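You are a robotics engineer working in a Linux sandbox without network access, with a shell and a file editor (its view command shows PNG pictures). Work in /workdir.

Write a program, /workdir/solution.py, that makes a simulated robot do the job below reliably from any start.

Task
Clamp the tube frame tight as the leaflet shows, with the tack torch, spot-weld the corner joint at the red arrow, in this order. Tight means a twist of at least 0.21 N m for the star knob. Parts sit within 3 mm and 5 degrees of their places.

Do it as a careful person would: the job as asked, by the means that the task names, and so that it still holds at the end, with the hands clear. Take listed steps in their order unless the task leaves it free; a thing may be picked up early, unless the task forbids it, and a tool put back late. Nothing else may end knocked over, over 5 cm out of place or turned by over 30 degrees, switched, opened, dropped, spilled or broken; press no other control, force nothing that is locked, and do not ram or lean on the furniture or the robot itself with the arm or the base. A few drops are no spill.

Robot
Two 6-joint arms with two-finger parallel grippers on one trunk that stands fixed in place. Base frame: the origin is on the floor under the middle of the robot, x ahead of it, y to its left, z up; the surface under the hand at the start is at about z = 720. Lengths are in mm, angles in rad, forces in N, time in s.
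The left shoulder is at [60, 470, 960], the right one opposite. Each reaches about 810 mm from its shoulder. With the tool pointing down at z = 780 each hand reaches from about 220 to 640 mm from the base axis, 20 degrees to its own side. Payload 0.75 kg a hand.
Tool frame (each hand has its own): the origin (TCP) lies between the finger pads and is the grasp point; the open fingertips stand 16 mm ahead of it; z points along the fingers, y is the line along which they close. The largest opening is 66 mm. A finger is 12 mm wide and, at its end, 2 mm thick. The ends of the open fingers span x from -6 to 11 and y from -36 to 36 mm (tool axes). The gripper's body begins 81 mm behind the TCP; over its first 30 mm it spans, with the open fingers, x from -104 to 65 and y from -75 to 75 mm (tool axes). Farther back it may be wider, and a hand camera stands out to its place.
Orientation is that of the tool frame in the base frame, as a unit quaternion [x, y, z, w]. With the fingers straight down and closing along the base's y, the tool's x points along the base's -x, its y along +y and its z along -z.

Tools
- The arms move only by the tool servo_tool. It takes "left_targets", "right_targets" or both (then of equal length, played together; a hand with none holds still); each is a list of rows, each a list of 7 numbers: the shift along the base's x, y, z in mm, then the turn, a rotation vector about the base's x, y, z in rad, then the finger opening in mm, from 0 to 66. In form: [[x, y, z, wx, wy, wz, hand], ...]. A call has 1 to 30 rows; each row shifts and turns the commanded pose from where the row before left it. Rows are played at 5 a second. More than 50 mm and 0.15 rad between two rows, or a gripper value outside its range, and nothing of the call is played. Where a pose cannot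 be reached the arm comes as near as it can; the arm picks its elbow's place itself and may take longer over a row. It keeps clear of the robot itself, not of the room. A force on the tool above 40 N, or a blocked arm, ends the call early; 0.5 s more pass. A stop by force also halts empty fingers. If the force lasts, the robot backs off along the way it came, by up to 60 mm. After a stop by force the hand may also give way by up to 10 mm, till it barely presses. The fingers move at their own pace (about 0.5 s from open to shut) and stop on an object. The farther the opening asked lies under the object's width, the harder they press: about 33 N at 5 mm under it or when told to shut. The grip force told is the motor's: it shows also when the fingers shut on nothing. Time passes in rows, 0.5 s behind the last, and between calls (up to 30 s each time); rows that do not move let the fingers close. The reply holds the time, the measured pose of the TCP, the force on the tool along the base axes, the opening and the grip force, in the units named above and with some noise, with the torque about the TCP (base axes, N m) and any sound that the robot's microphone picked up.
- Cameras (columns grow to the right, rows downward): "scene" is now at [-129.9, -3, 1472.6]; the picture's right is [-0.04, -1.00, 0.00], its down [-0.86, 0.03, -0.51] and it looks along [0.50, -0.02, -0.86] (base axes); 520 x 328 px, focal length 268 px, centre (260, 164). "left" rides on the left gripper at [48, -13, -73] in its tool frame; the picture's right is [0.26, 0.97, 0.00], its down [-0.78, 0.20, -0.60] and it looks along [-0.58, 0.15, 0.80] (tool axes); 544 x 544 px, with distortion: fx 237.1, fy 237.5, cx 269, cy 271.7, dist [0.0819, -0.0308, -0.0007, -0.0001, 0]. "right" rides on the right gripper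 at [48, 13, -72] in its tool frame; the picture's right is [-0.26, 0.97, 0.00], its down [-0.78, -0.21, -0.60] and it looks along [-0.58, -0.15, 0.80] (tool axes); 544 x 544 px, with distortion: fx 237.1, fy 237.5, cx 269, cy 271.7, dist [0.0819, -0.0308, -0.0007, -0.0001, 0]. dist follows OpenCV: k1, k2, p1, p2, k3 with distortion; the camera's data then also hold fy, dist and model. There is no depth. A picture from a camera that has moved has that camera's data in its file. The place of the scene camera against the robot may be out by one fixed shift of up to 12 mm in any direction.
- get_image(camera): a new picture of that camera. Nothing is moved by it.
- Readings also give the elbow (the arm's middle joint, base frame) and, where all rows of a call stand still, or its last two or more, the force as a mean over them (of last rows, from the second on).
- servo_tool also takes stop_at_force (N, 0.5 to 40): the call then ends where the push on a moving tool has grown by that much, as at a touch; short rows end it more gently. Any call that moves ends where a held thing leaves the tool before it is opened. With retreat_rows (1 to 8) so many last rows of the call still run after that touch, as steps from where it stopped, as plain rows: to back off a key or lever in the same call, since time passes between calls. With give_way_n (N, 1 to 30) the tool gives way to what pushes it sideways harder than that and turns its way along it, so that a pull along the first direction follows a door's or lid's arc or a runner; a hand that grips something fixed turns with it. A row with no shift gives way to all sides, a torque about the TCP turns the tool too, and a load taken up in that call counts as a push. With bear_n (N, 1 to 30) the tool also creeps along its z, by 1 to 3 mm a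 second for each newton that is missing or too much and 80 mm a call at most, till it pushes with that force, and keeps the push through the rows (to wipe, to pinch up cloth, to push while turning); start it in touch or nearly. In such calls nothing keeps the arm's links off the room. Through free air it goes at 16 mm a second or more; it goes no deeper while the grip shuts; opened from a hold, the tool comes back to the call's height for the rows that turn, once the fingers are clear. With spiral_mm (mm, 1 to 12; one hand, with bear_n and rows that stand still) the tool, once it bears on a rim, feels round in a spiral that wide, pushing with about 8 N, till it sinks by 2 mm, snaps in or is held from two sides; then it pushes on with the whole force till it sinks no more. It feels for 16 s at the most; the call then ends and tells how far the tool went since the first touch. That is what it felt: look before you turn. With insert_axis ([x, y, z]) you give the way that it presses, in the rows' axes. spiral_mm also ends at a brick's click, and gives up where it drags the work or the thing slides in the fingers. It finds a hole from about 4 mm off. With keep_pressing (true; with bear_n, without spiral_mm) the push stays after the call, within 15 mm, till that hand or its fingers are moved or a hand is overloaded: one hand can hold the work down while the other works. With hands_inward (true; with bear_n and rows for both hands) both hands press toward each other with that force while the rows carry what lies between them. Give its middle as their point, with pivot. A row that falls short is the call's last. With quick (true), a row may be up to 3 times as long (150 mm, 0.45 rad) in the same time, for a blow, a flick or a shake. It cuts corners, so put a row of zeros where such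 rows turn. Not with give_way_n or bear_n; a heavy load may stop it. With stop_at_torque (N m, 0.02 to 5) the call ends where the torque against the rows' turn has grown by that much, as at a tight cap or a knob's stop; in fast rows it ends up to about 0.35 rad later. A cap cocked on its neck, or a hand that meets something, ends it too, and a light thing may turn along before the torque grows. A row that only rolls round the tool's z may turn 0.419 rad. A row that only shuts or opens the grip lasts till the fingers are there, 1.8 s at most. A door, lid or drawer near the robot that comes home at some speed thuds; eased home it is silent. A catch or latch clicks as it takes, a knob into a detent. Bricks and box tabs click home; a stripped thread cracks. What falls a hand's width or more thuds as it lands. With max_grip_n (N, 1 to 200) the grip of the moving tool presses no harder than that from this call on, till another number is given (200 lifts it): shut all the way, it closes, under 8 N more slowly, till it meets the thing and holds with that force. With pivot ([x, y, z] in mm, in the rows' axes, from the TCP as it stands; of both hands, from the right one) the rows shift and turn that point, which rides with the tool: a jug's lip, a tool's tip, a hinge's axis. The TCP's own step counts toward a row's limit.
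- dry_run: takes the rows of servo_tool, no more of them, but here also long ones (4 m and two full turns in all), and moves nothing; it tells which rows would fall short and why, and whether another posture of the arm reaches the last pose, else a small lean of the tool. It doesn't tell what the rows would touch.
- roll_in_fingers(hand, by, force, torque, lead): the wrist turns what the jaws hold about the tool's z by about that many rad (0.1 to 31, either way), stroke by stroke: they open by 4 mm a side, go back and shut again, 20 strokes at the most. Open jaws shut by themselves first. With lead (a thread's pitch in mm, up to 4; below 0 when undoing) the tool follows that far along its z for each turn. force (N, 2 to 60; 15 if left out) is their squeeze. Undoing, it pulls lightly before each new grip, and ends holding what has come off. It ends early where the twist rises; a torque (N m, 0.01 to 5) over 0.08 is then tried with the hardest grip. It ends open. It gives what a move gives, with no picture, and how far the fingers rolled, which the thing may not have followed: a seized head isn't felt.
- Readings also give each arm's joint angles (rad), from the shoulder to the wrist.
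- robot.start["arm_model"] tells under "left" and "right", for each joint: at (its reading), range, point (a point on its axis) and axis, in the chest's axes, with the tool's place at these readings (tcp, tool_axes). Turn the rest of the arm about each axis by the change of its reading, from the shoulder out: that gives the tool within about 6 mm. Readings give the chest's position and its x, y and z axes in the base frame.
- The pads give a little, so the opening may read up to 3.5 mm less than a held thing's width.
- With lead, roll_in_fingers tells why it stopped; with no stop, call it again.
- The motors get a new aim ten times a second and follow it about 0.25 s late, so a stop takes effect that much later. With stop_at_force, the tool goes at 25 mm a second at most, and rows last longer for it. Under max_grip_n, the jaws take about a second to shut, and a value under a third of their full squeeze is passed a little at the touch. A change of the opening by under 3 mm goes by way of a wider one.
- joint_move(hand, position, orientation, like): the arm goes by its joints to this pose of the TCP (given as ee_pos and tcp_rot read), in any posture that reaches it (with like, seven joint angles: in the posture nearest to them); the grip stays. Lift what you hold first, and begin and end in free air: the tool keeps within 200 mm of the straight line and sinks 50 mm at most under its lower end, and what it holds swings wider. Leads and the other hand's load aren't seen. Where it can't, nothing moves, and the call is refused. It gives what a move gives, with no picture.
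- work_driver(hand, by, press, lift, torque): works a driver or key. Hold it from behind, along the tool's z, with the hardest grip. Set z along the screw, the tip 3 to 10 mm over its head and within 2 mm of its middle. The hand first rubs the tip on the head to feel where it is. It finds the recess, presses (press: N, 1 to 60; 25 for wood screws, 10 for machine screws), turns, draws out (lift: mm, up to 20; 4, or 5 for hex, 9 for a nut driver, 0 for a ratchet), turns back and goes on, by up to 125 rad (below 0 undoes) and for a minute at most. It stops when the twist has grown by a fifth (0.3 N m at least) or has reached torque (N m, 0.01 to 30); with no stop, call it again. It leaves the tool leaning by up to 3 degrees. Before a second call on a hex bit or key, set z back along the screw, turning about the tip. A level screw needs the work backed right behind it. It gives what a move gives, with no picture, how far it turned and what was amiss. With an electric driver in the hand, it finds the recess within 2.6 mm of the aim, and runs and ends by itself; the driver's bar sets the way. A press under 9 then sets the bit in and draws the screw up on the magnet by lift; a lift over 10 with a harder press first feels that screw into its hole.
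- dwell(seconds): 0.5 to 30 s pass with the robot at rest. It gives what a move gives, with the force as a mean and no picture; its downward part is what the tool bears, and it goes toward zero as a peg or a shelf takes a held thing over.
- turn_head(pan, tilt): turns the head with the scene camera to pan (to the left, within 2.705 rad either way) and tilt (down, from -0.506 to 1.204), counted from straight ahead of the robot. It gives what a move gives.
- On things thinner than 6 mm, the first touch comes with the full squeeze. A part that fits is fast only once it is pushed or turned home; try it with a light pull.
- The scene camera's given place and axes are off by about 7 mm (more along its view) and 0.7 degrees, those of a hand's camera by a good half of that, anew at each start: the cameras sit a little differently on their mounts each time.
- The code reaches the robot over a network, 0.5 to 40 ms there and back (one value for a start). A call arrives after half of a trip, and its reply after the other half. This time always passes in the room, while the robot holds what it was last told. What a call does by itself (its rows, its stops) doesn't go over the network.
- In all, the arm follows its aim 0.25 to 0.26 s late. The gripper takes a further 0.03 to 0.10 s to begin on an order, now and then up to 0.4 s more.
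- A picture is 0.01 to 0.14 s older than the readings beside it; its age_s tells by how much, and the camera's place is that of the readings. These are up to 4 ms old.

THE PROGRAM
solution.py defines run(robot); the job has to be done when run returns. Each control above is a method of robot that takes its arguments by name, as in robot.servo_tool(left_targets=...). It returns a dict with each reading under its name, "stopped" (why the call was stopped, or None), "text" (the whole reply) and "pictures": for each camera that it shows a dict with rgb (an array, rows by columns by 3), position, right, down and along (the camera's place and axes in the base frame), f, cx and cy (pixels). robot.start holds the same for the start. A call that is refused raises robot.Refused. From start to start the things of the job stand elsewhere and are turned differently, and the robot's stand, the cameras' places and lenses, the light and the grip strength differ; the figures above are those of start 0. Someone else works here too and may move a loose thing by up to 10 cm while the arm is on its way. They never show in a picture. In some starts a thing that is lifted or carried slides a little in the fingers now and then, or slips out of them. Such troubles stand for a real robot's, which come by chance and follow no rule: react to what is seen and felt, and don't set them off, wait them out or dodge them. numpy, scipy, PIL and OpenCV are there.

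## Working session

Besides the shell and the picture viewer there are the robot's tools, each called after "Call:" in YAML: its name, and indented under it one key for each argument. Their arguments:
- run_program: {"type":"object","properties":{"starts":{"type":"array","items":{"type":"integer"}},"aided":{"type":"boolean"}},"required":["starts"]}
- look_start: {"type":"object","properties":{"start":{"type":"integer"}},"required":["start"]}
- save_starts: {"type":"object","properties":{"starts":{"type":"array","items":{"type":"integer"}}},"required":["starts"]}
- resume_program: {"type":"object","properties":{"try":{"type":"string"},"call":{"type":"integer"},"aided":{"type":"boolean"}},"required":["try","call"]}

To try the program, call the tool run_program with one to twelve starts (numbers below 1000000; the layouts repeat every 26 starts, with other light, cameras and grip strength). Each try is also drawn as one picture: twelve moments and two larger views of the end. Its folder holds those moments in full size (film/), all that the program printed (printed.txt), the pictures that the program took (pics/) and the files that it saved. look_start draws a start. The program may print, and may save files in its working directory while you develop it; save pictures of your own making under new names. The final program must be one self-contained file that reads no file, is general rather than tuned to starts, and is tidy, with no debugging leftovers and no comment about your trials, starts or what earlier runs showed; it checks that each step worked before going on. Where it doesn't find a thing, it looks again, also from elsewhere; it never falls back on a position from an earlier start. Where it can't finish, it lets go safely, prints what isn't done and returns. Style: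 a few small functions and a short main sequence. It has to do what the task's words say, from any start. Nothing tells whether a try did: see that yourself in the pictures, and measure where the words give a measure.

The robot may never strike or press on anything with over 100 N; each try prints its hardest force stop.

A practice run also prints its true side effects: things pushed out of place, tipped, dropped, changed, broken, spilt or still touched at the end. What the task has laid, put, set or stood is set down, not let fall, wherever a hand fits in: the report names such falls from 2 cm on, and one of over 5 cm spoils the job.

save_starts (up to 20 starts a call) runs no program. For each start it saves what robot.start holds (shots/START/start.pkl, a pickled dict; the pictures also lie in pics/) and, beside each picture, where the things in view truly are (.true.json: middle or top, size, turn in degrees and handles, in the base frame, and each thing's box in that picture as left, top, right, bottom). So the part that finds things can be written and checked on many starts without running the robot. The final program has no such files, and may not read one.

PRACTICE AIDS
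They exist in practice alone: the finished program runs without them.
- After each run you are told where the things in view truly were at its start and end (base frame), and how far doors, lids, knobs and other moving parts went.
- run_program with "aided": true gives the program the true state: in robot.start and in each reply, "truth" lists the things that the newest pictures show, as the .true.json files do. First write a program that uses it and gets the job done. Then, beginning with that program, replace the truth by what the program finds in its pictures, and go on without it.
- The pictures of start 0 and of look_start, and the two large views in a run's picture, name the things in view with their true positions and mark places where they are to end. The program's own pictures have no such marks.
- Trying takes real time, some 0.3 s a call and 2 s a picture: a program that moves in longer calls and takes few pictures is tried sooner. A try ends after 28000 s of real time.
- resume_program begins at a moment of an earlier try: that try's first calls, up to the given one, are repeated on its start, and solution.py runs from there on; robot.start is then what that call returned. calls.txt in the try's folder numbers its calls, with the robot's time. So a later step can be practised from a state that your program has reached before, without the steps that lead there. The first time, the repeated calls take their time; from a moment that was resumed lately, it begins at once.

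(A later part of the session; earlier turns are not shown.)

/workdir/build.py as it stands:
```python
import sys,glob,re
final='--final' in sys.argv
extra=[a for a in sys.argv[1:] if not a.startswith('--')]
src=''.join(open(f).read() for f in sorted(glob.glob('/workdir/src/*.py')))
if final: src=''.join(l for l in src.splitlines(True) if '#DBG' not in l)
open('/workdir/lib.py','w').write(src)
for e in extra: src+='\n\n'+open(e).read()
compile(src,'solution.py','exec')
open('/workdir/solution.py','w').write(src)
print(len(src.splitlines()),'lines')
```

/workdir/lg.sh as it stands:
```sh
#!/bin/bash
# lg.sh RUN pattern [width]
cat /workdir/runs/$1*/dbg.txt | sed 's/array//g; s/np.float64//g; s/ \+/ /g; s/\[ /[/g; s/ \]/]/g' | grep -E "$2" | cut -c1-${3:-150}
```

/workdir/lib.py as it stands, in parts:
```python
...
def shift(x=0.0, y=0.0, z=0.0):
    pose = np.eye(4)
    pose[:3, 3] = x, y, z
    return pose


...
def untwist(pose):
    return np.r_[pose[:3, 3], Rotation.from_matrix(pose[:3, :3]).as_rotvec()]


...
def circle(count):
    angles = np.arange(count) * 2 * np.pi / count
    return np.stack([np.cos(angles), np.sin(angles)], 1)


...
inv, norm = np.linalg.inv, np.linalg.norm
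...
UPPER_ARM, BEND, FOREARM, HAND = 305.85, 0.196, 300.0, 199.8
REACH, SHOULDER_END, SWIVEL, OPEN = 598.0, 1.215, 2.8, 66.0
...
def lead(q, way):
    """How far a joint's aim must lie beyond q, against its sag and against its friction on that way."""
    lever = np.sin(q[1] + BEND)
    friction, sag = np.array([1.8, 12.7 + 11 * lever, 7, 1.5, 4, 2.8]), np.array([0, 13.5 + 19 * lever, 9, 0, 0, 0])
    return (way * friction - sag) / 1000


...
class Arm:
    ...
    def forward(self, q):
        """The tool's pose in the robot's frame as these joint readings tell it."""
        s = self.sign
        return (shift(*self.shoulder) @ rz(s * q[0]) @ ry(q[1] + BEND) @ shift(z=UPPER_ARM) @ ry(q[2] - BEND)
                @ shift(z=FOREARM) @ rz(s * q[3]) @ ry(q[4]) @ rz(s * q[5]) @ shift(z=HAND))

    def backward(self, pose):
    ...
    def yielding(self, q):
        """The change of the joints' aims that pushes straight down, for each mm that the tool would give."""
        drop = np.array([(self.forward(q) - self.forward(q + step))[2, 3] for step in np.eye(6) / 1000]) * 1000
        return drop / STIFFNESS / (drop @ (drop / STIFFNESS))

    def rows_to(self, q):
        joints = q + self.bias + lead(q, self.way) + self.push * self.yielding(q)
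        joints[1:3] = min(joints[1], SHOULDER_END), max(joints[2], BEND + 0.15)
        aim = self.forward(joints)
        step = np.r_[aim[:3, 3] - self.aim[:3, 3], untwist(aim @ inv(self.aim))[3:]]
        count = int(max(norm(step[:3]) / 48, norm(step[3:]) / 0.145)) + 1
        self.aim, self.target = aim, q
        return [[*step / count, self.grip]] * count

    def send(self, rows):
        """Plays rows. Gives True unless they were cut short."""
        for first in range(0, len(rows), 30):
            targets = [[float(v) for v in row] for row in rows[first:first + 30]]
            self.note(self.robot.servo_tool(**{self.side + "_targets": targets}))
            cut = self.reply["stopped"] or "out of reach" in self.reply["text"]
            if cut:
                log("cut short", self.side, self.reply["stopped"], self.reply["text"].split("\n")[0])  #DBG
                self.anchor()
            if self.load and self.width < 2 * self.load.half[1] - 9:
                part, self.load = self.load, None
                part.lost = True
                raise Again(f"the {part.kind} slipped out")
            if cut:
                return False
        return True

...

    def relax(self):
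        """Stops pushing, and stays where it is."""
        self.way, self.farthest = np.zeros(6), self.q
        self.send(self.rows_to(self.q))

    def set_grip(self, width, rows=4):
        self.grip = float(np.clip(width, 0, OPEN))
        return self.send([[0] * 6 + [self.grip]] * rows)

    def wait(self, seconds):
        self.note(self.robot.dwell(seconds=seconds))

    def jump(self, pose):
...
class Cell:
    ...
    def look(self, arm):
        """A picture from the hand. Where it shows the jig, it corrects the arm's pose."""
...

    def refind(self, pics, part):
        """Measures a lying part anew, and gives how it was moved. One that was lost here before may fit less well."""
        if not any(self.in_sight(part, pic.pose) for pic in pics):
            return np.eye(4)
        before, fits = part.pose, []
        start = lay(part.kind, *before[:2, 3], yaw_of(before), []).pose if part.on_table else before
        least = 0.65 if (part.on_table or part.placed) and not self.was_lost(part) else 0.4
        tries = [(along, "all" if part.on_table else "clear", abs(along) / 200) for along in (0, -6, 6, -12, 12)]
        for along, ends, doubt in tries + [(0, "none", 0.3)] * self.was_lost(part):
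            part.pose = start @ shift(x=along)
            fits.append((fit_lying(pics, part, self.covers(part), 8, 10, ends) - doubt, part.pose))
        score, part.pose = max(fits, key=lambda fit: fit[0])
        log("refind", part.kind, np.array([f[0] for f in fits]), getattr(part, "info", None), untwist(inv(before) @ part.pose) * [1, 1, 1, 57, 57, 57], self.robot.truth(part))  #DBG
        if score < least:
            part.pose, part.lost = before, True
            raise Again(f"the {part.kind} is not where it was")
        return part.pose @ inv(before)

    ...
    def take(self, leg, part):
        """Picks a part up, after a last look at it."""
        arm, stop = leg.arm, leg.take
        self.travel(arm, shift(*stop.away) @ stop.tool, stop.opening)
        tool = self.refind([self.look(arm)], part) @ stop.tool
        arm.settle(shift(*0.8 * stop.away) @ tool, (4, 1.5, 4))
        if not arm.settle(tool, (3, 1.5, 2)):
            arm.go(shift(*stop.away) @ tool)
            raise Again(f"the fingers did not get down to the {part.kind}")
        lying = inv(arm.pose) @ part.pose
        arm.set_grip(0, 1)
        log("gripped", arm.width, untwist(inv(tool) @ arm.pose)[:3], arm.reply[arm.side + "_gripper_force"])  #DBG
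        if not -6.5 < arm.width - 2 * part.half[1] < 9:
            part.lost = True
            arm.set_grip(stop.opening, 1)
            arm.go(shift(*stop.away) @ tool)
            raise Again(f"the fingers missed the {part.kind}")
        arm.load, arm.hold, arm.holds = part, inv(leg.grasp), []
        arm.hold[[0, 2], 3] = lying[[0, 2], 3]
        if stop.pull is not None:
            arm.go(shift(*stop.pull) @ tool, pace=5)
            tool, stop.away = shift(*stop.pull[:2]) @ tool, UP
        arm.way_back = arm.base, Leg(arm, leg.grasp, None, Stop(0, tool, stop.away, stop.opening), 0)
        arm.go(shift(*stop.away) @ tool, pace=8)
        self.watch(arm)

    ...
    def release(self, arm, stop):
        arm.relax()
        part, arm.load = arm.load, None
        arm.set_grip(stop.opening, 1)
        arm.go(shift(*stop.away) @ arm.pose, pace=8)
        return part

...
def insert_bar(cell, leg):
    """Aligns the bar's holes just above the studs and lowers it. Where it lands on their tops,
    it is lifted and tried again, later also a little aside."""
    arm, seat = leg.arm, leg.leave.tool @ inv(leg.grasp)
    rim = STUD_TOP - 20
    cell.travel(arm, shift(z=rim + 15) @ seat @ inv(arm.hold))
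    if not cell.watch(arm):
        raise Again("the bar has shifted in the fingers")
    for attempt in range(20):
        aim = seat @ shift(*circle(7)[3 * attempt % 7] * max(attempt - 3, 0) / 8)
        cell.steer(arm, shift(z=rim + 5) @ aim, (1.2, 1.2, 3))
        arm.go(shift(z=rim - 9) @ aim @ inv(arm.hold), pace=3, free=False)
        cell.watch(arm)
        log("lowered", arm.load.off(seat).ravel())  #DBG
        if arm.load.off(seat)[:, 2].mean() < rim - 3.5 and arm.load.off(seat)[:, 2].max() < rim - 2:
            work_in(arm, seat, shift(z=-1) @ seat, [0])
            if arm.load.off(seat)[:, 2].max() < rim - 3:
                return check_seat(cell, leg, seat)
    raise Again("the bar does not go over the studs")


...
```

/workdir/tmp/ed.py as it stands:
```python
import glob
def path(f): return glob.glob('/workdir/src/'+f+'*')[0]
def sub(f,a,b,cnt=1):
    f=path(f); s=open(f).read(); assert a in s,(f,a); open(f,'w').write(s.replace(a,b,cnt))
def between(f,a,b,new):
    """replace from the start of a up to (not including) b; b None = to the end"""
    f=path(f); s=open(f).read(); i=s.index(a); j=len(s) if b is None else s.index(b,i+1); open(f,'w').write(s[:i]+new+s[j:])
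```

```bash
cd /workdir; ./lg.sh 061_start173 "" 170 | awk '/TACK/{f=1} f' | grep -E "TACK|aim|seen|pushed|off|bead|AGAIN|down|watch [1-9]" | head -50; echo; ./lg.sh 061_start171 "^\[(12[6-9]|13[0-9]|14[0-9]) " 190 | grep -v steer; echo; ./lg.sh 061_start176 "" 170 | grep -B8 "bar is not in its seat" | grep -v steer
```

```text
[848 1507s] TACK 56.0
[860 1530s] watch 1 1 0.77 (93, 83, 16, 16) [3.08 0.13 -0.57 -0.05 1.48 -6.48] T-err [17.04 13.36 29.32] yaw 0.0 tilt 22/22.2
[860 1530s] seen cross tube 0.84 (124, 106, 0, 0) [-0. -0.07 0.17]
[860 1530s] seen nozzle 0.96 (89, 85, 20, 20) [-0.44 -0.48 -3.17]
[864 1537s] seen tack torch 0.62 (84, 52, 22, 22) [-1.21 -3.31 -0.]
[868 1541s] aim [-8.35 7.03 5.14]
[871 1543s] aim [-2.12 1.07 4.66]
[874 1545s] watch 2 2 0.58 (91, 64, 15, 15) [1.67 -0.35 0.71 -0.12 0.28 -6.03] T-err [15.34 13.29 31.05] yaw 1.2 tilt 24/22.6
[874 1545s] watch 3 2 0.68 (90, 72, 17, 13) [1.58 0.07 -0.37 0.89 -1.08 -6.31] T-err [14.98 13.81 30.08] yaw 0.7 tilt 24/24.2
[874 1545s] aim [-3.94 8.89 -4.92]
[877 1548s] aim [0.54 -0.57 -0.42]
[878 1552s] pushed [-1.4 -0.81 -0.53] [([-76.96, -149.62, 34.28]), -2.8, (-125.0, 21, ([1., -52., 142.]))]
[879 1554s] pushed [-0.07 -1.17 2.21] [([-75.64, -149.97, 36.47]), -1.2, (-125.0, 21, ([2., -52., 144.]))]
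[880 1555s] off 0 [0.03 -1.5 -7.7] [([-75.11, -150.71, 36.77]), -5.4, (-125.0, 21, ([2., -52., 144.]))]
[889 1575s] down [6.96 -0.11 15.33 6.87 0.5 20.27]
[891 1577s] watch 2 3 0.88 (87, 87, 16, 16) [-2.95 -0.74 1.61 -0.75 1.5 13.01] T-err [25.61 6.57 21.53] yaw -0.3 tilt 3/2.0
[895 1582s] down [1.32 -0.17 0.05 1.31 -0.49 1.02]
[900 1589s] bead 0.018394688
[900 1589s] AGAIN no bead shows on the joint
[914 1607s] TACK 56.0
[926 1630s] seen cross tube 0.84 (125, 108, 0, 0) [-0. -0.05 0.07]
[926 1630s] seen nozzle 0.9 (90, 81, 19, 15) [-1.13 2.56 -3.25]
[930 1636s] seen tack torch 0.62 (77, 48, 21, 19) [-0.29 -1.93 -1.3]
[934 1641s] watch 1 1 0.61 (94, 69, 16, 16) [4.26 -0.24 1.25 -0.06 4.04 -7.65] T-err [15.76 13.65 31.9] yaw 1.0 tilt 23/20.9
[934 1641s] aim [-8.62 6.29 5.01]
[937 1643s] aim [-3.08 4.71 -1.31]
[940 1646s] aim [-3.5 -0.05 3.03]
[943 1648s] aim [-1.95 3.38 0.53]
[946 1650s] aim [-0.33 1.02 3.97]
[949 1653s] aim [1.12 0.73 1.29]
[952 1655s] aim [-0.03 0.71 -0.55]
[953 1660s] pushed [-0.5 -1.18 -1.88] [([-75.87, -151.16, 35.58]), -2.8, (-127.0, 26, ([1., -53., 141.]))]
[954 1661s] off 0 [-2.11 -1.77 -8.51] [([-75.24, -151.89, 35.61]), -4.0, (-126.0, 26, ([1., -53., 141.]))]
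[959 1675s] watch 4 2 0.88 (93, 93, 14, 14) [0.39 0.83 -2.6 -0.88 10.73 5.54] T-err [29.84 7.85 17.59] yaw -0.1 tilt 10/9.9
[964 1683s] down [1.89 -0.35 0.03 1.89 -0.67 0.64]
[969 1690s] bead 0.15613317

[127 239s] watch 0 1 0.84 (89, 80, 0, 0) [0. -0. 0.25 0. 0.28 -0.01] T-err [0.62 -0.11 0.07] yaw 0.0 tilt 0/1.3
[128 243s] wiggle [0. -0.24 2.47 -0.03 -1.47 -1.64]
[129 244s] press [-0.03 -0.27 1.9 -0.05 -1.48 -1.33]
[130 244s] watch 0 1 0.84 (89, 81, 0, 0) [0.01 -0. 0.51 0. 0.44 0.01] T-err [-0.27 -0.59 -0.43] yaw -0.2 tilt 1/0.8
[130 244s] in? [0.52 0.17 1.89 0.5 -0.93 -0.75]
[137 251s] check 0.84 (402, 384, 0, 0) [-0.01 -0.42 0.77 -0.01 -0.28 0.57] T-err [-0.35 0. 0.67] yaw 0.0 tilt 0/0.0
[137 251s] CHECKPOINT 137 t 251.0
[137 251s] LEG cross tube [0. -150.] from [-66. 327. -2.] left s -20.0 lean -10.0 cost [14.89 0.09 0.31] [-163. 80. -2.]
[140 264s] refind cross tube [0.7 0.67 0.67 0.11 0.64] (162, 162, 16, 8) [1.28 1.49 -0. 0. 0. -0.13] T-err [-0.1 -0.09 -0.] yaw 0.3 tilt 0/0.0
[140 264s] take ((0.1), ([0., 0., 28.]), None)
[142 266s] refind cross tube [0.7 0.67 0.37 0.64 0.64] (108, 108, 16, 8) [-0.5 -0.16 -0. 0. 0. 0.05] T-err [0.41 0.04 -0.] yaw 0.3 tilt 0/0.0
[146 270s] gripped 19.1 [-2.36 -0.96 -1.37] 32.7
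[148 271s] watch 0 1 0.84 (82, 81, 1, 0) [0.01 -0.1 -0.07 -0. -0.81 -0.1] T-err [0.55 -0.25 0.23] yaw 0.0 tilt 1/0.3

[814 1272s] watch 0 1 1.0 (110, 110, 33, 33) [-0.25 0. -0.26 -0. -0.09 -0.05] T-err [-0.21 -2.21 -0.96] yaw 0.0 tilt 0/0.3
[814 1272s] lowered [-1.22 -0.79 11.31 -1.22 -0.74 10.77]
[814 1272s] wiggle [-1.22 -0.79 11.31 -1.22 -0.74 10.77]
[816 1275s] press [-1.16 0.22 10.2 -1.16 0.03 9.31]
[817 1276s] press [-1.22 0.42 10.75 -1.22 -0.18 8.55]
[818 1276s] press [-1.32 0.42 10.75 -1.32 -0.18 8.55]
[825 1283s] check 0.84 (477, 477, 0, 0) [-0.01 -0.87 8.78 -0.01 -1.17 8.31] T-err [0.02 -1. -1.45] yaw -0.1 tilt 0/0.1
[825 1283s] AGAIN the clamp bar is not in its seat
```

```bash
cd /workdir; ./lg.sh 061_start163 "" 190 | grep -B7 -A3 -E "cut short|AGAIN" | cut -c1-170
```

```text
[272 469s] watch 0 1 0.77 (61, 47, 1, 0) [-0.21 0.01 1.38 -0. -4.29 0.01] T-err [-3.54 -0.03 -1.71] yaw 1.3 tilt 6/3.2
[274 471s] watch 0 1 0.8 (61, 49, 0, 0) [-0.21 0.01 1.37 -0. -4.26 0.] T-err [-2.82 0.87 -1.33] yaw 0.9 tilt 6/3.3
[274 471s] steer [-1.03 2.02 1.15 -1.04 1.75 0.36]
[275 473s] steer [0.35 0.49 -2.19 0.35 0.41 -2.41]
[276 478s] wiggle [-2.68 -1.18 5.44 -2.69 -1.59 4.39]
[277 479s] wiggle [-2.66 -0.75 4.95 -2.66 -1.49 5.2]
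[278 480s] wiggle [-2.89 -0.44 4.85 -2.89 -1.24 5.42]
[279 482s] cut short left stopped in row 6 (left hand): the force on the tool passed its limit at 40 N (the readings are from after the stop); the commanded pose is now t
[280 482s] press [-2.66 -1.13 3.98 -2.67 -0.2 1.98]
[281 483s] press [-0.65 -3.16 10.15 -0.66 -2.34 8.78]
[282 484s] press [-0.37 -4.18 10.21 -0.38 -3.09 9.78]
--
[532 915s] steer [2.07 -5.47 -3.81 2.07 -5.15 -3.67]
[533 916s] steer [0.02 -2.38 -0.46 0.02 -2.61 -0.75]
[534 918s] steer [0.28 0.21 -3.23 0.28 0.84 -3.09]
[535 924s] wiggle [0.19 4.7 8.37 0.18 4.23 7.88]
[536 925s] wiggle [0.45 4.29 8.04 0.44 3.36 7.44]
[537 926s] wiggle [0.67 1.34 5.58 0.66 0.39 5.08]
[538 927s] wiggle [0.35 1.84 5.17 0.35 1.94 5.51]
[539 928s] cut short right stopped in row 2 (right hand): the force on the tool passed its limit at 40 N (the readings are from after the stop); the commanded pose is now
[540 929s] press [0.62 1.35 5.21 0.61 2.2 6.32]
[541 930s] press [0.55 1.7 5.43 0.54 2.41 6.34]
[542 930s] press [1.66 1.54 5.53 1.65 2.49 6.77]
--
[749 1336s] twist 0.22 30.4 0.3 [(-68.0, 40.0)]
[750 1337s] twist 0.26 30.4 0.7 [(-71.0, 40.0)]
[751 1338s] twist 0.33 30.4 1.0 [(-75.0, 40.0)]
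[752 1339s] twist 0.42 30.4 1.2 [(-80.0, 40.0)]
[754 1341s] CHECKPOINT 754 t 1341.2
[754 1341s] LEG star knob [0. -100.] from [-61. -405. -2.] right s 0.0 lean -36.0 cost [5.68 1.83 0.52] True
[757 1351s] refind star knob [0. -0.03 -0.03 -0.06 -0.06] None [0. 0. 0. 0. 0. 0.] T-err [59. 24. 0.] yaw -19.0 tilt 0/0.0
[757 1351s] AGAIN the star knob is not where it was
[761 1359s] knob? [-61. -405.] [-120. -429.] 69.14491 T-err [-0. -0. 0.] yaw -19.0 tilt 0/0.0
[761 1359s] survey [('tac', 63, -421, 90, -1), ('sta', -120, -429, -2, 0)]
[761 1359s] LEG star knob [0. -100.] from [-120. -429. -2.] right s 0.0 lean -20.0 cost [3.2 1.84 0.58] True
```

```bash
cd /workdir/tmp; python3 - <<'E'
from ed import *
between('d_','    def rows_to(self, q):','    def send(self, rows):','''    def rows_for(self, joints):
        """The rows that bring the joints' aims to these values."""
        joints[1:3] = min(joints[1], SHOULDER_END), max(joints[2], BEND + 0.15)
        aim = self.forward(joints)
        step = np.r_[aim[:3, 3] - self.aim[:3, 3], untwist(aim @ inv(self.aim))[3:]]
        count = int(max(norm(step[:3]) / 48, norm(step[3:]) / 0.145)) + 1
        self.aim = aim
        return [[*step / count, self.grip]] * count

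    def rows_to(self, q):
        self.target = q
        return self.rows_for(q + self.bias + lead(q, self.way) + self.push * self.yielding(q))

''')
between('d_','    def relax(self):','    def set_grip(','''    def relax(self):
        """Stays where it is, with the joints' friction left to hold it against a push from any side."""
        self.way, self.farthest = np.zeros(6), self.q
        self.send(self.rows_to(self.q))

    def ease(self):
        """Stays where it is, and takes back as much of its push as goes beyond the joints' friction."""
        low, high = (self.q + lead(self.q, way) + way * np.maximum(way * self.bias, 0) for way in (-1, 1))
        self.target = self.farthest = self.q
        self.send(self.rows_for(np.clip(self.backward(self.aim), low, high)))

''')
sub('f_','''        arm.relax()
        part, arm.load''','''        arm.ease()
        part, arm.load''')
sub('f_','def refind(self, pics, part):','def refind(self, pics, part, leniency=0.0):')
sub('f_','        if score < least:\n            part.pose, part.lost = before','        if score < least - leniency:\n            part.pose, part.lost = before')
sub('f_','self.refind([self.look(arm)], part) @ stop.tool','self.refind([self.look(arm)], part, 0.15 * (not part.on_table)) @ stop.tool')
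sub('g_','''    for attempt in range(20):
        aim = seat @ shift(*circle(7)[3 * attempt % 7] * max(attempt - 3, 0) / 8)
''','''    for aside, along in itertools.product((0, 1, -1), (0, 0, 1.4, -1.4, 2.8, -2.8, 4.2, -4.2)):
        aim = seat @ shift(along, aside)
''')
sub('g_','it is lifted and tried again, later also a little aside.','it is lifted and tried again a little along its length, later also aside.')
E
cd ..; python3 build.py; python3 - <<'E'
print([(s,s%26) for s in (202,228,189,215,199,225,191,197,200,195,184,187)])
E
```

```text
1928 lines
[(202, 20), (228, 20), (189, 7), (215, 7), (199, 17), (225, 17), (191, 9), (197, 15), (200, 18), (195, 13), (184, 2), (187, 5)]
```

Call:
run_program:
  starts: [202,228,189,215,199,225,191,197,200,195,184,187]
  aided: true

```text
start 202: the program ran to its end; ended at 1734 s after 1058 calls; force stops 1, the hardest at 40 N; side effects: none; picture: runs/062_start202/film.png
truly, at the start (base frame, mm): long tube middle [474.0, 130.0, 730.0], turned -3.0 degrees; long tube middle [503.0, 184.0, 730.0], turned 2.0 degrees; cross tube middle [395.0, 225.0, 730.0], turned 0.0 degrees; cross tube middle [584.0, 234.0, 730.0], turned 2.0 degrees; cross tube middle [399.0, 280.0, 730.0], turned -4.0 degrees; cross tube middle [574.0, 280.0, 730.0], turned -3.0 degrees; short tube middle [286.0, -353.0, 730.0], turned -93.0 degrees; short tube middle [372.0, -342.0, 730.0], turned -126.0 degrees; short tube middle [468.0, -323.0, 730.0], turned 0.0 degrees; short tube middle [558.0, -413.0, 730.0], turned 6.0 degrees; short tube middle [613.0, -243.0, 730.0], turned 91.0 degrees; short tube middle [594.0, -356.0, 730.0], turned -174.0 degrees; clamp bar middle [498.0, 343.0, 725.0], turned 5.0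 degrees; star knob middle [348.0, -537.0, 730.0], turned -159.0 degrees; star knob middle [409.0, -433.0, 730.0], turned -39.0 degrees; tack torch middle [498.0, -530.0, 800.0], turned -180.0 degrees
truly, at the end (base frame, mm): long tube middle [375.0, -109.0, 742.0], turned -90.0 degrees; long tube middle [555.0, -110.0, 742.0], turned 90.0 degrees; cross tube middle [465.0, -260.0, 742.0], turned -180.0 degrees; cross tube middle [464.0, 41.0, 742.0], turned 0.0 degrees; cross tube middle [465.0, -160.0, 742.0], turned 0.0 degrees; cross tube middle [466.0, -59.0, 742.0], turned -180.0 degrees; short tube middle [430.0, -110.0, 742.0], turned -90.0 degrees; short tube middle [430.0, -211.0, 742.0], turned 90.0 degrees; short tube middle [430.0, -9.0, 742.0], turned -90.0 degrees; short tube middle [500.0, -110.0, 742.0], turned -90.0 degrees; short tube middle [500.0, -9.0, 742.0], turned 90.0 degrees; short tube middle [500.0, -211.0, 742.0], turned -90.0 degrees; clamp bar middle [466.0, -109.0, 757.0], turned -90.0 degrees; star knob middle [465.0, -210.0, 772.0], turned -3.0 degrees; star knob middle [465.0, -10.0, 772.0], turned 21.0 degrees; tack torch middle [498.0, -531.0, 800.0], turned -180.0 degrees
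Looking again: the long tube does not get to its place as it is held.
Looking again: the cross tube is not where it was.
The knob is tight at 0.29 N m.
The knob is tight at 0.38 N m.
real 1881 s

start 228: the program ran to its end; ended at 1555 s after 880 calls; force stops 0; side effects: none; picture: runs/062_start228/film.png
truly, at the start (base frame, mm): long tube middle [474.0, 130.0, 730.0], turned -3.0 degrees; long tube middle [503.0, 184.0, 730.0], turned 2.0 degrees; cross tube middle [395.0, 225.0, 730.0], turned 0.0 degrees; cross tube middle [584.0, 234.0, 730.0], turned 2.0 degrees; cross tube middle [399.0, 280.0, 730.0], turned -4.0 degrees; cross tube middle [574.0, 280.0, 730.0], turned -3.0 degrees; short tube middle [286.0, -354.0, 730.0], turned -93.0 degrees; short tube middle [372.0, -342.0, 730.0], turned -126.0 degrees; short tube middle [468.0, -323.0, 730.0], turned 0.0 degrees; short tube middle [558.0, -413.0, 730.0], turned 6.0 degrees; short tube middle [613.0, -244.0, 730.0], turned 91.0 degrees; short tube middle [594.0, -357.0, 730.0], turned -174.0 degrees; clamp bar middle [498.0, 342.0, 725.0], turned 5.0 degrees; star knob middle [348.0, -537.0, 730.0], turned -159.0 degrees; star knob middle [409.0, -434.0, 730.0], turned -39.0 degrees; tack torch middle [497.0, -530.0, 800.0], turned 180.0 degrees
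truly, at the end (base frame, mm): long tube middle [375.0, -110.0, 742.0], turned -90.0 degrees; long tube middle [555.0, -110.0, 742.0], turned 90.0 degrees; cross tube middle [466.0, -260.0, 742.0], turned -180.0 degrees; cross tube middle [466.0, 40.0, 742.0], turned 0.0 degrees; cross tube middle [465.0, -160.0, 742.0], turned 0.0 degrees; cross tube middle [464.0, -60.0, 742.0], turned -180.0 degrees; short tube middle [430.0, -110.0, 742.0], turned -90.0 degrees; short tube middle [430.0, -211.0, 742.0], turned 90.0 degrees; short tube middle [430.0, -9.0, 742.0], turned -90.0 degrees; short tube middle [500.0, -109.0, 742.0], turned -90.0 degrees; short tube middle [500.0, -9.0, 742.0], turned 90.0 degrees; short tube middle [500.0, -211.0, 742.0], turned -90.0 degrees; clamp bar middle [465.0, -109.0, 757.0], turned -90.0 degrees; star knob middle [465.0, -210.0, 772.0], turned -10.0 degrees; star knob middle [465.0, -10.0, 772.0], turned 15.0 degrees; tack torch middle [496.0, -529.0, 800.0], turned -180.0 degrees
Looking again: the short tube is not where it was.
The knob is tight at 0.38 N m.
The knob is tight at 0.38 N m.
real 1596 s

start 189: the program ran to its end; ended at 1725 s after 919 calls; force stops 0; side effects: none; picture: runs/062_start189/film.png
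truly, at the start (base frame, mm): long tube middle [600.0, 210.0, 730.0], turned -173.0 degrees; long tube middle [548.0, 280.0, 730.0], turned 2.0 degrees; cross tube middle [421.0, 336.0, 730.0], turned -2.0 degrees; cross tube middle [621.0, 335.0, 730.0], turned 3.0 degrees; cross tube middle [427.0, 394.0, 730.0], turned -2.0 degrees; cross tube middle [650.0, 377.0, 730.0], turned -1.0 degrees; short tube middle [386.0, -216.0, 730.0], turned -4.0 degrees; short tube middle [427.0, -274.0, 730.0], turned -9.0 degrees; short tube middle [533.0, -259.0, 730.0], turned 175.0 degrees; short tube middle [490.0, -339.0, 730.0], turned 152.0 degrees; short tube middle [684.0, -232.0, 730.0], turned -28.0 degrees; short tube middle [639.0, -333.0, 730.0], turned -28.0 degrees; clamp bar middle [589.0, 503.0, 725.0], turned -157.0 degrees; star knob middle [454.0, -415.0, 730.0], turned -165.0 degrees; star knob middle [384.0, -366.0, 730.0], turned -161.0 degrees; tack torch middle [547.0, -430.0, 800.0], turned 180.0 degrees
truly, at the end (base frame, mm): long tube middle [425.0, -10.0, 742.0], turned 90.0 degrees; long tube middle [605.0, -10.0, 742.0], turned -90.0 degrees; cross tube middle [515.0, -160.0, 742.0], turned -180.0 degrees; cross tube middle [516.0, 140.0, 742.0], turned 0.0 degrees; cross tube middle [515.0, 40.0, 742.0], turned 0.0 degrees; cross tube middle [514.0, -60.0, 742.0], turned 0.0 degrees; short tube middle [480.0, 91.0, 742.0], turned -90.0 degrees; short tube middle [480.0, -111.0, 742.0], turned -90.0 degrees; short tube middle [550.0, -111.0, 742.0], turned -90.0 degrees; short tube middle [480.0, -10.0, 742.0], turned -90.0 degrees; short tube middle [550.0, 90.0, 742.0], turned -90.0 degrees; short tube middle [550.0, -9.0, 742.0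], turned 90.0 degrees; clamp bar middle [515.0, -10.0, 757.0], turned 90.0 degrees; star knob middle [515.0, -110.0, 772.0], turned 78.0 degrees; star knob middle [515.0, 90.0, 772.0], turned -103.0 degrees; tack torch middle [548.0, -431.0, 800.0], turned 180.0 degrees
Looking again: the long tube slipped out.
The knob is tight at 0.34 N m.
The knob is tight at 0.34 N m.
real 1806 s

start 215: the program ran to its end; ended at 1039 s after 559 calls; force stops 0; side effects: none; picture: runs/062_start215/film.png
truly, at the start (base frame, mm): long tube middle [600.0, 211.0, 730.0], turned -173.0 degrees; long tube middle [548.0, 281.0, 730.0], turned 2.0 degrees; cross tube middle [420.0, 337.0, 730.0], turned -2.0 degrees; cross tube middle [621.0, 335.0, 730.0], turned 3.0 degrees; cross tube middle [427.0, 394.0, 730.0], turned -2.0 degrees; cross tube middle [650.0, 377.0, 730.0], turned -1.0 degrees; short tube middle [386.0, -216.0, 730.0], turned -4.0 degrees; short tube middle [427.0, -274.0, 730.0], turned -9.0 degrees; short tube middle [533.0, -259.0, 730.0], turned 175.0 degrees; short tube middle [490.0, -339.0, 730.0], turned 152.0 degrees; short tube middle [685.0, -232.0, 730.0], turned -28.0 degrees; short tube middle [639.0, -333.0, 730.0], turned -28.0 degrees; clamp bar middle [588.0, 503.0, 725.0], turned -156.0 degrees; star knob middle [454.0, -415.0, 730.0], turned -165.0 degrees; star knob middle [384.0, -366.0, 730.0], turned -161.0 degrees; tack torch middle [548.0, -430.0, 800.0], turned -180.0 degrees
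truly, at the end (base frame, mm): long tube middle [425.0, -10.0, 742.0], turned 90.0 degrees; long tube middle [605.0, -9.0, 742.0], turned -90.0 degrees; cross tube middle [516.0, -160.0, 742.0], turned 180.0 degrees; cross tube middle [516.0, 141.0, 742.0], turned 0.0 degrees; cross tube middle [516.0, 41.0, 742.0], turned 0.0 degrees; cross tube middle [516.0, -60.0, 742.0], turned 0.0 degrees; short tube middle [550.0, 91.0, 742.0], turned -90.0 degrees; short tube middle [550.0, -111.0, 742.0], turned -90.0 degrees; short tube middle [480.0, 91.0, 742.0], turned 90.0 degrees; short tube middle [480.0, -111.0, 742.0], turned -90.0 degrees; short tube middle [768.0, -188.0, 730.0], turned -106.0 degrees; short tube middle [550.0, -11.0, 742.0], turned 90.0 degrees; clamp bar middle [588.0, 503.0, 725.0], turned -156.0 degrees; star knob middle [454.0, -415.0, 730.0], turned -165.0 degrees; star knob middle [384.0, -366.0, 730.0], turned -161.0 degrees; tack torch middle [548.0, -430.0, 800.0], turned -180.0 degrees
Looking again: the long tube slipped out.
Looking again: the cross tube is not where it was.
Looking again: the cross tube slipped out.
Looking again: the short tube slipped out.
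Looking again: no short tube is within reach.
Looking again: no short tube is within reach.
Looking again: no short tube is within reach.
Looking again: no short tube is within reach.
Looking again: no short tube is within reach.
Looking again: no short tube is within reach.
Looking again: no short tube is within reach.
Looking again: no short tube is within reach.
Looking again: no short tube is within reach.
Looking again: no short tube is within reach.
Stopped, as too many troubles. Not done: lay tubes, lay bar, tighten knobs, tack joint
real 1121 s

start 199: the program ran to its end; ended at 1673 s after 958 calls; force stops 2, the hardest at 40 N; side effects: none; picture: runs/062_start199/film.png
truly, at the start (base frame, mm): long tube middle [517.0, 115.0, 730.0], turned -8.0 degrees; long tube middle [520.0, 181.0, 730.0], turned 0.0 degrees; cross tube middle [445.0, 225.0, 730.0], turned 0.0 degrees; cross tube middle [666.0, 231.0, 730.0], turned -7.0 degrees; cross tube middle [460.0, 273.0, 730.0], turned 0.0 degrees; cross tube middle [635.0, 275.0, 730.0], turned 0.0 degrees; short tube middle [418.0, -358.0, 730.0], turned -29.0 degrees; short tube middle [422.0, -439.0, 730.0], turned -176.0 degrees; short tube middle [532.0, -330.0, 730.0], turned -10.0 degrees; short tube middle [542.0, -387.0, 730.0], turned -9.0 degrees; short tube middle [694.0, -353.0, 730.0], turned -71.0 degrees; short tube middle [641.0, -459.0, 730.0], turned 73.0 degrees; clamp bar middle [616.0, 379.0, 725.0], turned 165.0 degrees; star knob middle [492.0, -624.0, 730.0], turned -93.0 degrees; tack torch middle [547.0, -530.0, 800.0], turned 180.0 degrees; frame jig middle [515.0, -110.0, 746.0], turned -90.0 degrees
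truly, at the end (base frame, mm): long tube middle [425.0, -110.0, 742.0], turned -90.0 degrees; long tube middle [605.0, -110.0, 742.0], turned -90.0 degrees; cross tube middle [515.0, -260.0, 742.0], turned -180.0 degrees; cross tube middle [515.0, -160.0, 742.0], turned 180.0 degrees; cross tube middle [514.0, 40.0, 742.0], turned 0.0 degrees; cross tube middle [516.0, -60.0, 742.0], turned 180.0 degrees; short tube middle [480.0, -9.0, 742.0], turned -90.0 degrees; short tube middle [480.0, -210.0, 742.0], turned -90.0 degrees; short tube middle [550.0, -9.0, 742.0], turned 90.0 degrees; short tube middle [550.0, -210.0, 742.0], turned -90.0 degrees; short tube middle [550.0, -110.0, 742.0], turned 90.0 degrees; short tube middle [480.0, -109.0, 742.0], turned -90.0 degrees; clamp bar middle [516.0, -109.0, 757.0], turned 90.0 degrees; star knob middle [515.0, -210.0, 772.0], turned -62.0 degrees; star knob middle [515.0, -10.0, 772.0], turned -107.0 degrees; tack torch middle [547.0, -529.0, 800.0], turned -180.0 degrees
The knob is tight at 0.38 N m.
The knob is tight at 0.38 N m.
real 1796 s

start 225: the program ran to its end; ended at 1666 s after 949 calls; force stops 1, the hardest at 40 N; side effects: none; picture: runs/062_start225/film.png
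truly, at the start (base frame, mm): long tube middle [517.0, 115.0, 730.0], turned -8.0 degrees; long tube middle [520.0, 181.0, 730.0], turned 0.0 degrees; cross tube middle [445.0, 225.0, 730.0], turned 0.0 degrees; cross tube middle [666.0, 231.0, 730.0], turned -7.0 degrees; cross tube middle [460.0, 273.0, 730.0], turned 0.0 degrees; cross tube middle [635.0, 275.0, 730.0], turned 0.0 degrees; short tube middle [418.0, -358.0, 730.0], turned -29.0 degrees; short tube middle [422.0, -439.0, 730.0], turned -176.0 degrees; short tube middle [532.0, -330.0, 730.0], turned -10.0 degrees; short tube middle [542.0, -387.0, 730.0], turned -9.0 degrees; short tube middle [694.0, -353.0, 730.0], turned -71.0 degrees; short tube middle [641.0, -459.0, 730.0], turned 73.0 degrees; clamp bar middle [616.0, 379.0, 725.0], turned 165.0 degrees; star knob middle [492.0, -624.0, 730.0], turned -93.0 degrees; tack torch middle [547.0, -530.0, 800.0], turned 180.0 degrees; frame jig middle [515.0, -110.0, 746.0], turned -90.0 degrees
truly, at the end (base frame, mm): long tube middle [425.0, -110.0, 742.0], turned -90.0 degrees; long tube middle [605.0, -110.0, 742.0], turned -90.0 degrees; cross tube middle [515.0, -260.0, 742.0], turned -180.0 degrees; cross tube middle [516.0, -160.0, 742.0], turned 180.0 degrees; cross tube middle [516.0, 40.0, 742.0], turned 0.0 degrees; cross tube middle [514.0, -60.0, 742.0], turned 0.0 degrees; short tube middle [480.0, -9.0, 742.0], turned -90.0 degrees; short tube middle [480.0, -211.0, 742.0], turned -90.0 degrees; short tube middle [550.0, -9.0, 742.0], turned 90.0 degrees; short tube middle [550.0, -211.0, 742.0], turned -90.0 degrees; short tube middle [550.0, -110.0, 742.0], turned 90.0 degrees; short tube middle [480.0, -109.0, 742.0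], turned -90.0 degrees; clamp bar middle [515.0, -109.0, 757.0], turned 90.0 degrees; star knob middle [515.0, -210.0, 772.0], turned -63.0 degrees; star knob middle [515.0, -10.0, 772.0], turned -105.0 degrees; tack torch middle [548.0, -530.0, 800.0], turned -180.0 degrees
Looking again: the short tube slipped out.
The knob is tight at 0.39 N m.
The knob is tight at 0.41 N m.
real 1755 s

start 191: the program ran to its end; ended at 1656 s after 924 calls; force stops 2, the hardest at 40 N; side effects: none; picture: runs/062_start191/film.png
truly, at the start (base frame, mm): long tube middle [508.0, 164.0, 730.0], turned 1.0 degrees; long tube middle [533.0, 214.0, 730.0], turned -3.0 degrees; cross tube middle [428.0, 267.0, 730.0], turned 3.0 degrees; cross tube middle [658.0, 269.0, 730.0], turned 0.0 degrees; cross tube middle [446.0, 329.0, 730.0], turned -4.0 degrees; cross tube middle [634.0, 329.0, 730.0], turned 11.0 degrees; short tube middle [354.0, -167.0, 730.0], turned 86.0 degrees; short tube middle [410.0, -345.0, 730.0], turned 0.0 degrees; short tube middle [533.0, -293.0, 730.0], turned 0.0 degrees; short tube middle [442.0, -408.0, 730.0], turned 52.0 degrees; short tube middle [693.0, -269.0, 730.0], turned 22.0 degrees; short tube middle [621.0, -385.0, 730.0], turned 7.0 degrees; clamp bar middle [587.0, 415.0, 725.0], turned 9.0 degrees; star knob middle [521.0, -372.0, 730.0], turned -69.0 degrees; star knob middle [462.0, -492.0, 730.0], turned -112.0 degrees; tack torch middle [548.0, -480.0, 800.0], turned -180.0 degrees
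truly, at the end (base frame, mm): long tube middle [425.0, -60.0, 742.0], turned -90.0 degrees; long tube middle [605.0, -60.0, 742.0], turned 90.0 degrees; cross tube middle [516.0, -210.0, 742.0], turned -180.0 degrees; cross tube middle [515.0, 91.0, 742.0], turned 0.0 degrees; cross tube middle [516.0, -110.0, 742.0], turned -180.0 degrees; cross tube middle [515.0, -9.0, 742.0], turned 0.0 degrees; short tube middle [550.0, 40.0, 742.0], turned 90.0 degrees; short tube middle [480.0, -161.0, 742.0], turned -90.0 degrees; short tube middle [480.0, 41.0, 742.0], turned 90.0 degrees; short tube middle [480.0, -59.0, 742.0], turned -90.0 degrees; short tube middle [550.0, -161.0, 742.0], turned 90.0 degrees; short tube middle [550.0, -59.0, 742.0], turned 90.0 degrees; clamp bar middle [515.0, -60.0, 757.0], turned -90.0 degrees; star knob middle [515.0, 40.0, 772.0], turned 24.0 degrees; star knob middle [515.0, -160.0, 772.0], turned -122.0 degrees; tack torch middle [549.0, -480.0, 800.0], turned 180.0 degrees
Looking again: the clamp bar is not where it was.
The knob is tight at 0.35 N m.
The knob is tight at 0.37 N m.
real 1769 s

start 197: the program ran to its end; ended at 1214 s after 734 calls; force stops 0; side effects: none; picture: runs/062_start197/film.png
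truly, at the start (base frame, mm): long tube middle [521.0, 156.0, 730.0], turned -4.0 degrees; long tube middle [540.0, 213.0, 730.0], turned 1.0 degrees; cross tube middle [448.0, 266.0, 730.0], turned -4.0 degrees; cross tube middle [632.0, 271.0, 730.0], turned 2.0 degrees; cross tube middle [450.0, 322.0, 730.0], turned 3.0 degrees; cross tube middle [636.0, 321.0, 730.0], turned 4.0 degrees; short tube middle [414.0, -343.0, 730.0], turned -120.0 degrees; short tube middle [358.0, -367.0, 730.0], turned 88.0 degrees; short tube middle [583.0, -260.0, 730.0], turned 0.0 degrees; short tube middle [393.0, -264.0, 730.0], turned -11.0 degrees; short tube middle [730.0, -281.0, 730.0], turned 13.0 degrees; short tube middle [597.0, -327.0, 730.0], turned 31.0 degrees; clamp bar middle [513.0, 425.0, 725.0], turned -15.0 degrees; star knob middle [499.0, -292.0, 730.0], turned 2.0 degrees; star knob middle [525.0, -558.0, 730.0], turned -43.0 degrees; tack torch middle [548.0, -480.0, 800.0], turned -180.0 degrees
truly, at the end (base frame, mm): long tube middle [425.0, -60.0, 742.0], turned -90.0 degrees; long tube middle [605.0, -60.0, 742.0], turned -90.0 degrees; cross tube middle [515.0, -210.0, 742.0], turned -180.0 degrees; cross tube middle [515.0, 91.0, 742.0], turned 0.0 degrees; cross tube middle [516.0, -110.0, 742.0], turned 0.0 degrees; cross tube middle [514.0, -9.0, 742.0], turned 0.0 degrees; short tube middle [480.0, -161.0, 742.0], turned 90.0 degrees; short tube middle [480.0, -59.0, 742.0], turned -90.0 degrees; short tube middle [480.0, 41.0, 742.0], turned 90.0 degrees; short tube middle [550.0, 41.0, 742.0], turned 90.0 degrees; short tube middle [550.0, -59.0, 742.0], turned 90.0 degrees; short tube middle [550.0, -161.0, 742.0], turned 90.0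 degrees; clamp bar middle [514.0, -60.0, 757.0], turned -90.0 degrees; star knob middle [458.0, -11.0, 762.0], turned 161.0 degrees; star knob middle [525.0, -558.0, 730.0], turned -43.0 degrees; tack torch middle [548.0, -480.0, 800.0], turned -180.0 degrees
Looking again: the short tube slipped out.
Stopped, as the knob does not take on its stud. Not done: tighten knobs, tack joint
real 1350 s

start 200: the program ran to its end; ended at 1637 s after 904 calls; force stops 0; side effects: none; picture: runs/062_start200/film.png
truly, at the start (base frame, mm): long tube middle [546.0, 155.0, 730.0], turned 3.0 degrees; long tube middle [520.0, 227.0, 730.0], turned -3.0 degrees; cross tube middle [435.0, 272.0, 730.0], turned 1.0 degrees; cross tube middle [616.0, 273.0, 730.0], turned -2.0 degrees; cross tube middle [369.0, 416.0, 730.0], turned -93.0 degrees; cross tube middle [598.0, 317.0, 730.0], turned 2.0 degrees; short tube middle [391.0, -276.0, 730.0], turned -4.0 degrees; short tube middle [420.0, -434.0, 730.0], turned 70.0 degrees; short tube middle [501.0, -271.0, 730.0], turned -18.0 degrees; short tube middle [524.0, -350.0, 730.0], turned -103.0 degrees; short tube middle [674.0, -275.0, 730.0], turned 32.0 degrees; short tube middle [642.0, -386.0, 730.0], turned -115.0 degrees; clamp bar middle [563.0, 406.0, 725.0], turned -14.0 degrees; star knob middle [348.0, -79.0, 730.0], turned -100.0 degrees; star knob middle [529.0, -552.0, 730.0], turned 90.0 degrees; tack torch middle [547.0, -480.0, 800.0], turned 180.0 degrees
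truly, at the end (base frame, mm): long tube middle [425.0, -60.0, 742.0], turned -90.0 degrees; long tube middle [605.0, -60.0, 742.0], turned 90.0 degrees; cross tube middle [515.0, -210.0, 742.0], turned -180.0 degrees; cross tube middle [515.0, 90.0, 742.0], turned 0.0 degrees; cross tube middle [515.0, -10.0, 742.0], turned -180.0 degrees; cross tube middle [516.0, -110.0, 742.0], turned -180.0 degrees; short tube middle [480.0, 40.0, 742.0], turned -90.0 degrees; short tube middle [480.0, -59.0, 742.0], turned -90.0 degrees; short tube middle [550.0, 41.0, 742.0], turned 90.0 degrees; short tube middle [480.0, -161.0, 742.0], turned 90.0 degrees; short tube middle [550.0, -161.0, 742.0], turned 90.0 degrees; short tube middle [550.0, -60.0, 742.0], turned -90.0 degrees; clamp bar middle [515.0, -60.0, 757.0], turned -90.0 degrees; star knob middle [515.0, 40.0, 772.0], turned -92.0 degrees; star knob middle [515.0, -160.0, 772.0], turned 47.0 degrees; tack torch middle [548.0, -480.0, 800.0], turned 180.0 degrees
Looking again: the long tube is not where it was.
The knob is tight at 0.36 N m.
The knob is tight at 0.41 N m.
real 1686 s

start 195: the program ran to its end; ended at 1049 s after 663 calls; force stops 0; side effects: none; picture: runs/062_start195/film.png
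truly, at the start (base frame, mm): long tube middle [496.0, 265.0, 730.0], turned 3.0 degrees; long tube middle [499.0, 324.0, 730.0], turned 5.0 degrees; cross tube middle [345.0, 375.0, 730.0], turned 0.0 degrees; cross tube middle [544.0, 374.0, 730.0], turned -1.0 degrees; cross tube middle [332.0, 424.0, 730.0], turned 3.0 degrees; cross tube middle [554.0, 415.0, 730.0], turned 4.0 degrees; short tube middle [309.0, -186.0, 730.0], turned 158.0 degrees; short tube middle [347.0, -333.0, 730.0], turned -5.0 degrees; short tube middle [435.0, -184.0, 730.0], turned 29.0 degrees; short tube middle [419.0, -242.0, 730.0], turned 3.0 degrees; short tube middle [604.0, -81.0, 730.0], turned 0.0 degrees; short tube middle [541.0, -197.0, 730.0], turned 128.0 degrees; clamp bar middle [454.0, 519.0, 725.0], turned -161.0 degrees; star knob middle [262.0, -249.0, 730.0], turned -103.0 degrees; star knob middle [373.0, -285.0, 730.0], turned -87.0 degrees; tack torch middle [447.0, -380.0, 800.0], turned 180.0 degrees
truly, at the end (base frame, mm): long tube middle [325.0, 40.0, 742.0], turned -90.0 degrees; long tube middle [505.0, 40.0, 742.0], turned 90.0 degrees; cross tube middle [416.0, -110.0, 742.0], turned 180.0 degrees; cross tube middle [416.0, 190.0, 742.0], turned 0.0 degrees; cross tube middle [415.0, -10.0, 742.0], turned 180.0 degrees; cross tube middle [416.0, 90.0, 742.0], turned 0.0 degrees; short tube middle [380.0, -61.0, 742.0], turned 90.0 degrees; short tube middle [380.0, 40.0, 742.0], turned 90.0 degrees; short tube middle [380.0, 141.0, 742.0], turned -90.0 degrees; short tube middle [450.0, 41.0, 742.0], turned -90.0 degrees; short tube middle [450.0, 141.0, 742.0], turned 90.0 degrees; short tube middle [450.0, -61.0, 742.0], turned -90.0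 degrees; clamp bar middle [415.0, 40.0, 757.0], turned 90.0 degrees; star knob middle [356.0, -9.0, 762.0], turned 33.0 degrees; star knob middle [373.0, -285.0, 730.0], turned -87.0 degrees; tack torch middle [447.0, -380.0, 800.0], turned 180.0 degrees
Stopped, as the knob does not take on its stud. Not done: tighten knobs, tack joint
real 1139 s

start 184: the program ran to its end; ended at 1720 s after 951 calls; force stops 3, the hardest at 40 N; side effects: none; picture: runs/062_start184/film.png
truly, at the start (base frame, mm): long tube middle [498.0, 259.0, 730.0], turned 0.0 degrees; long tube middle [541.0, 304.0, 730.0], turned 2.0 degrees; cross tube middle [403.0, 360.0, 730.0], turned 0.0 degrees; cross tube middle [637.0, 356.0, 730.0], turned 5.0 degrees; cross tube middle [385.0, 430.0, 730.0], turned 8.0 degrees; cross tube middle [612.0, 412.0, 730.0], turned 0.0 degrees; short tube middle [347.0, -237.0, 730.0], turned -137.0 degrees; short tube middle [396.0, -395.0, 730.0], turned 87.0 degrees; short tube middle [471.0, -174.0, 730.0], turned 9.0 degrees; short tube middle [447.0, -265.0, 730.0], turned 6.0 degrees; short tube middle [671.0, -113.0, 730.0], turned 16.0 degrees; short tube middle [699.0, -190.0, 730.0], turned -18.0 degrees; clamp bar middle [488.0, 536.0, 725.0], turned 162.0 degrees; star knob middle [660.0, -257.0, 730.0], turned 4.0 degrees; star knob middle [604.0, -288.0, 730.0], turned 144.0 degrees; tack torch middle [497.0, -380.0, 800.0], turned 180.0 degrees
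truly, at the end (base frame, mm): long tube middle [375.0, 40.0, 742.0], turned -90.0 degrees; long tube middle [555.0, 40.0, 742.0], turned -90.0 degrees; cross tube middle [465.0, -110.0, 742.0], turned -180.0 degrees; cross tube middle [465.0, 190.0, 742.0], turned -180.0 degrees; cross tube middle [466.0, -10.0, 742.0], turned 180.0 degrees; cross tube middle [466.0, 90.0, 742.0], turned 0.0 degrees; short tube middle [430.0, -61.0, 742.0], turned 90.0 degrees; short tube middle [430.0, 39.0, 742.0], turned 90.0 degrees; short tube middle [430.0, 141.0, 742.0], turned -90.0 degrees; short tube middle [500.0, -61.0, 742.0], turned -90.0 degrees; short tube middle [500.0, 141.0, 742.0], turned -90.0 degrees; short tube middle [500.0, 40.0, 742.0], turned 90.0 degrees; clamp bar middle [465.0, 41.0, 757.0], turned -90.0 degrees; star knob middle [465.0, 140.0, 772.0], turned 153.0 degrees; star knob middle [465.0, -60.0, 772.0], turned -88.0 degrees; tack torch middle [496.0, -380.0, 800.0], turned -180.0 degrees
Looking again: the long tube is not in its seat.
Looking again: the long tube slipped out.
Looking again: the short tube slipped out.
The knob is tight at 0.37 N m.
The knob is tight at 0.35 N m.
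real 1833 s

start 187: the program ran to its end; ended at 1607 s after 920 calls; force stops 5, the hardest at 40 N; side effects: none; picture: runs/062_start187/film.png
truly, at the start (base frame, mm): long tube middle [535.0, 204.0, 730.0], turned -1.0 degrees; long tube middle [503.0, 251.0, 730.0], turned -1.0 degrees; cross tube middle [399.0, 299.0, 730.0], turned 0.0 degrees; cross tube middle [596.0, 293.0, 730.0], turned -1.0 degrees; cross tube middle [390.0, 346.0, 730.0], turned 2.0 degrees; cross tube middle [595.0, 384.0, 730.0], turned -172.0 degrees; short tube middle [373.0, -240.0, 730.0], turned 17.0 degrees; short tube middle [351.0, -313.0, 730.0], turned -4.0 degrees; short tube middle [477.0, -229.0, 730.0], turned -10.0 degrees; short tube middle [498.0, -299.0, 730.0], turned 6.0 degrees; short tube middle [641.0, -142.0, 730.0], turned -13.0 degrees; short tube middle [575.0, -332.0, 730.0], turned -93.0 degrees; clamp bar middle [469.0, 489.0, 725.0], turned 159.0 degrees; star knob middle [356.0, -400.0, 730.0], turned 38.0 degrees; star knob middle [474.0, -352.0, 730.0], turned 93.0 degrees; tack torch middle [497.0, -430.0, 800.0], turned 180.0 degrees
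truly, at the end (base frame, mm): long tube middle [375.0, -10.0, 742.0], turned -90.0 degrees; long tube middle [555.0, -10.0, 742.0], turned -90.0 degrees; cross tube middle [466.0, -160.0, 742.0], turned 180.0 degrees; cross tube middle [464.0, 140.0, 742.0], turned 0.0 degrees; cross tube middle [466.0, -60.0, 742.0], turned 180.0 degrees; cross tube middle [465.0, 40.0, 742.0], turned -180.0 degrees; short tube middle [500.0, -111.0, 742.0], turned -90.0 degrees; short tube middle [430.0, -10.0, 742.0], turned -90.0 degrees; short tube middle [430.0, 90.0, 742.0], turned -90.0 degrees; short tube middle [430.0, -110.0, 742.0], turned -90.0 degrees; short tube middle [499.0, 90.0, 745.0], turned -90.0 degrees; short tube middle [500.0, -9.0, 742.0], turned 90.0 degrees; clamp bar middle [464.0, -9.0, 757.0], turned -90.0 degrees; star knob middle [465.0, -110.0, 772.0], turned 52.0 degrees; star knob middle [465.0, 90.0, 772.0], turned -73.0 degrees; tack torch middle [499.0, -430.0, 800.0], turned 180.0 degrees
Looking again: the long tube is not where it was.
Looking again: the knob is not tight yet.
The knob is tight at 0.36 N m.
The knob is tight at 0.35 N m.
real 1718 s
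```

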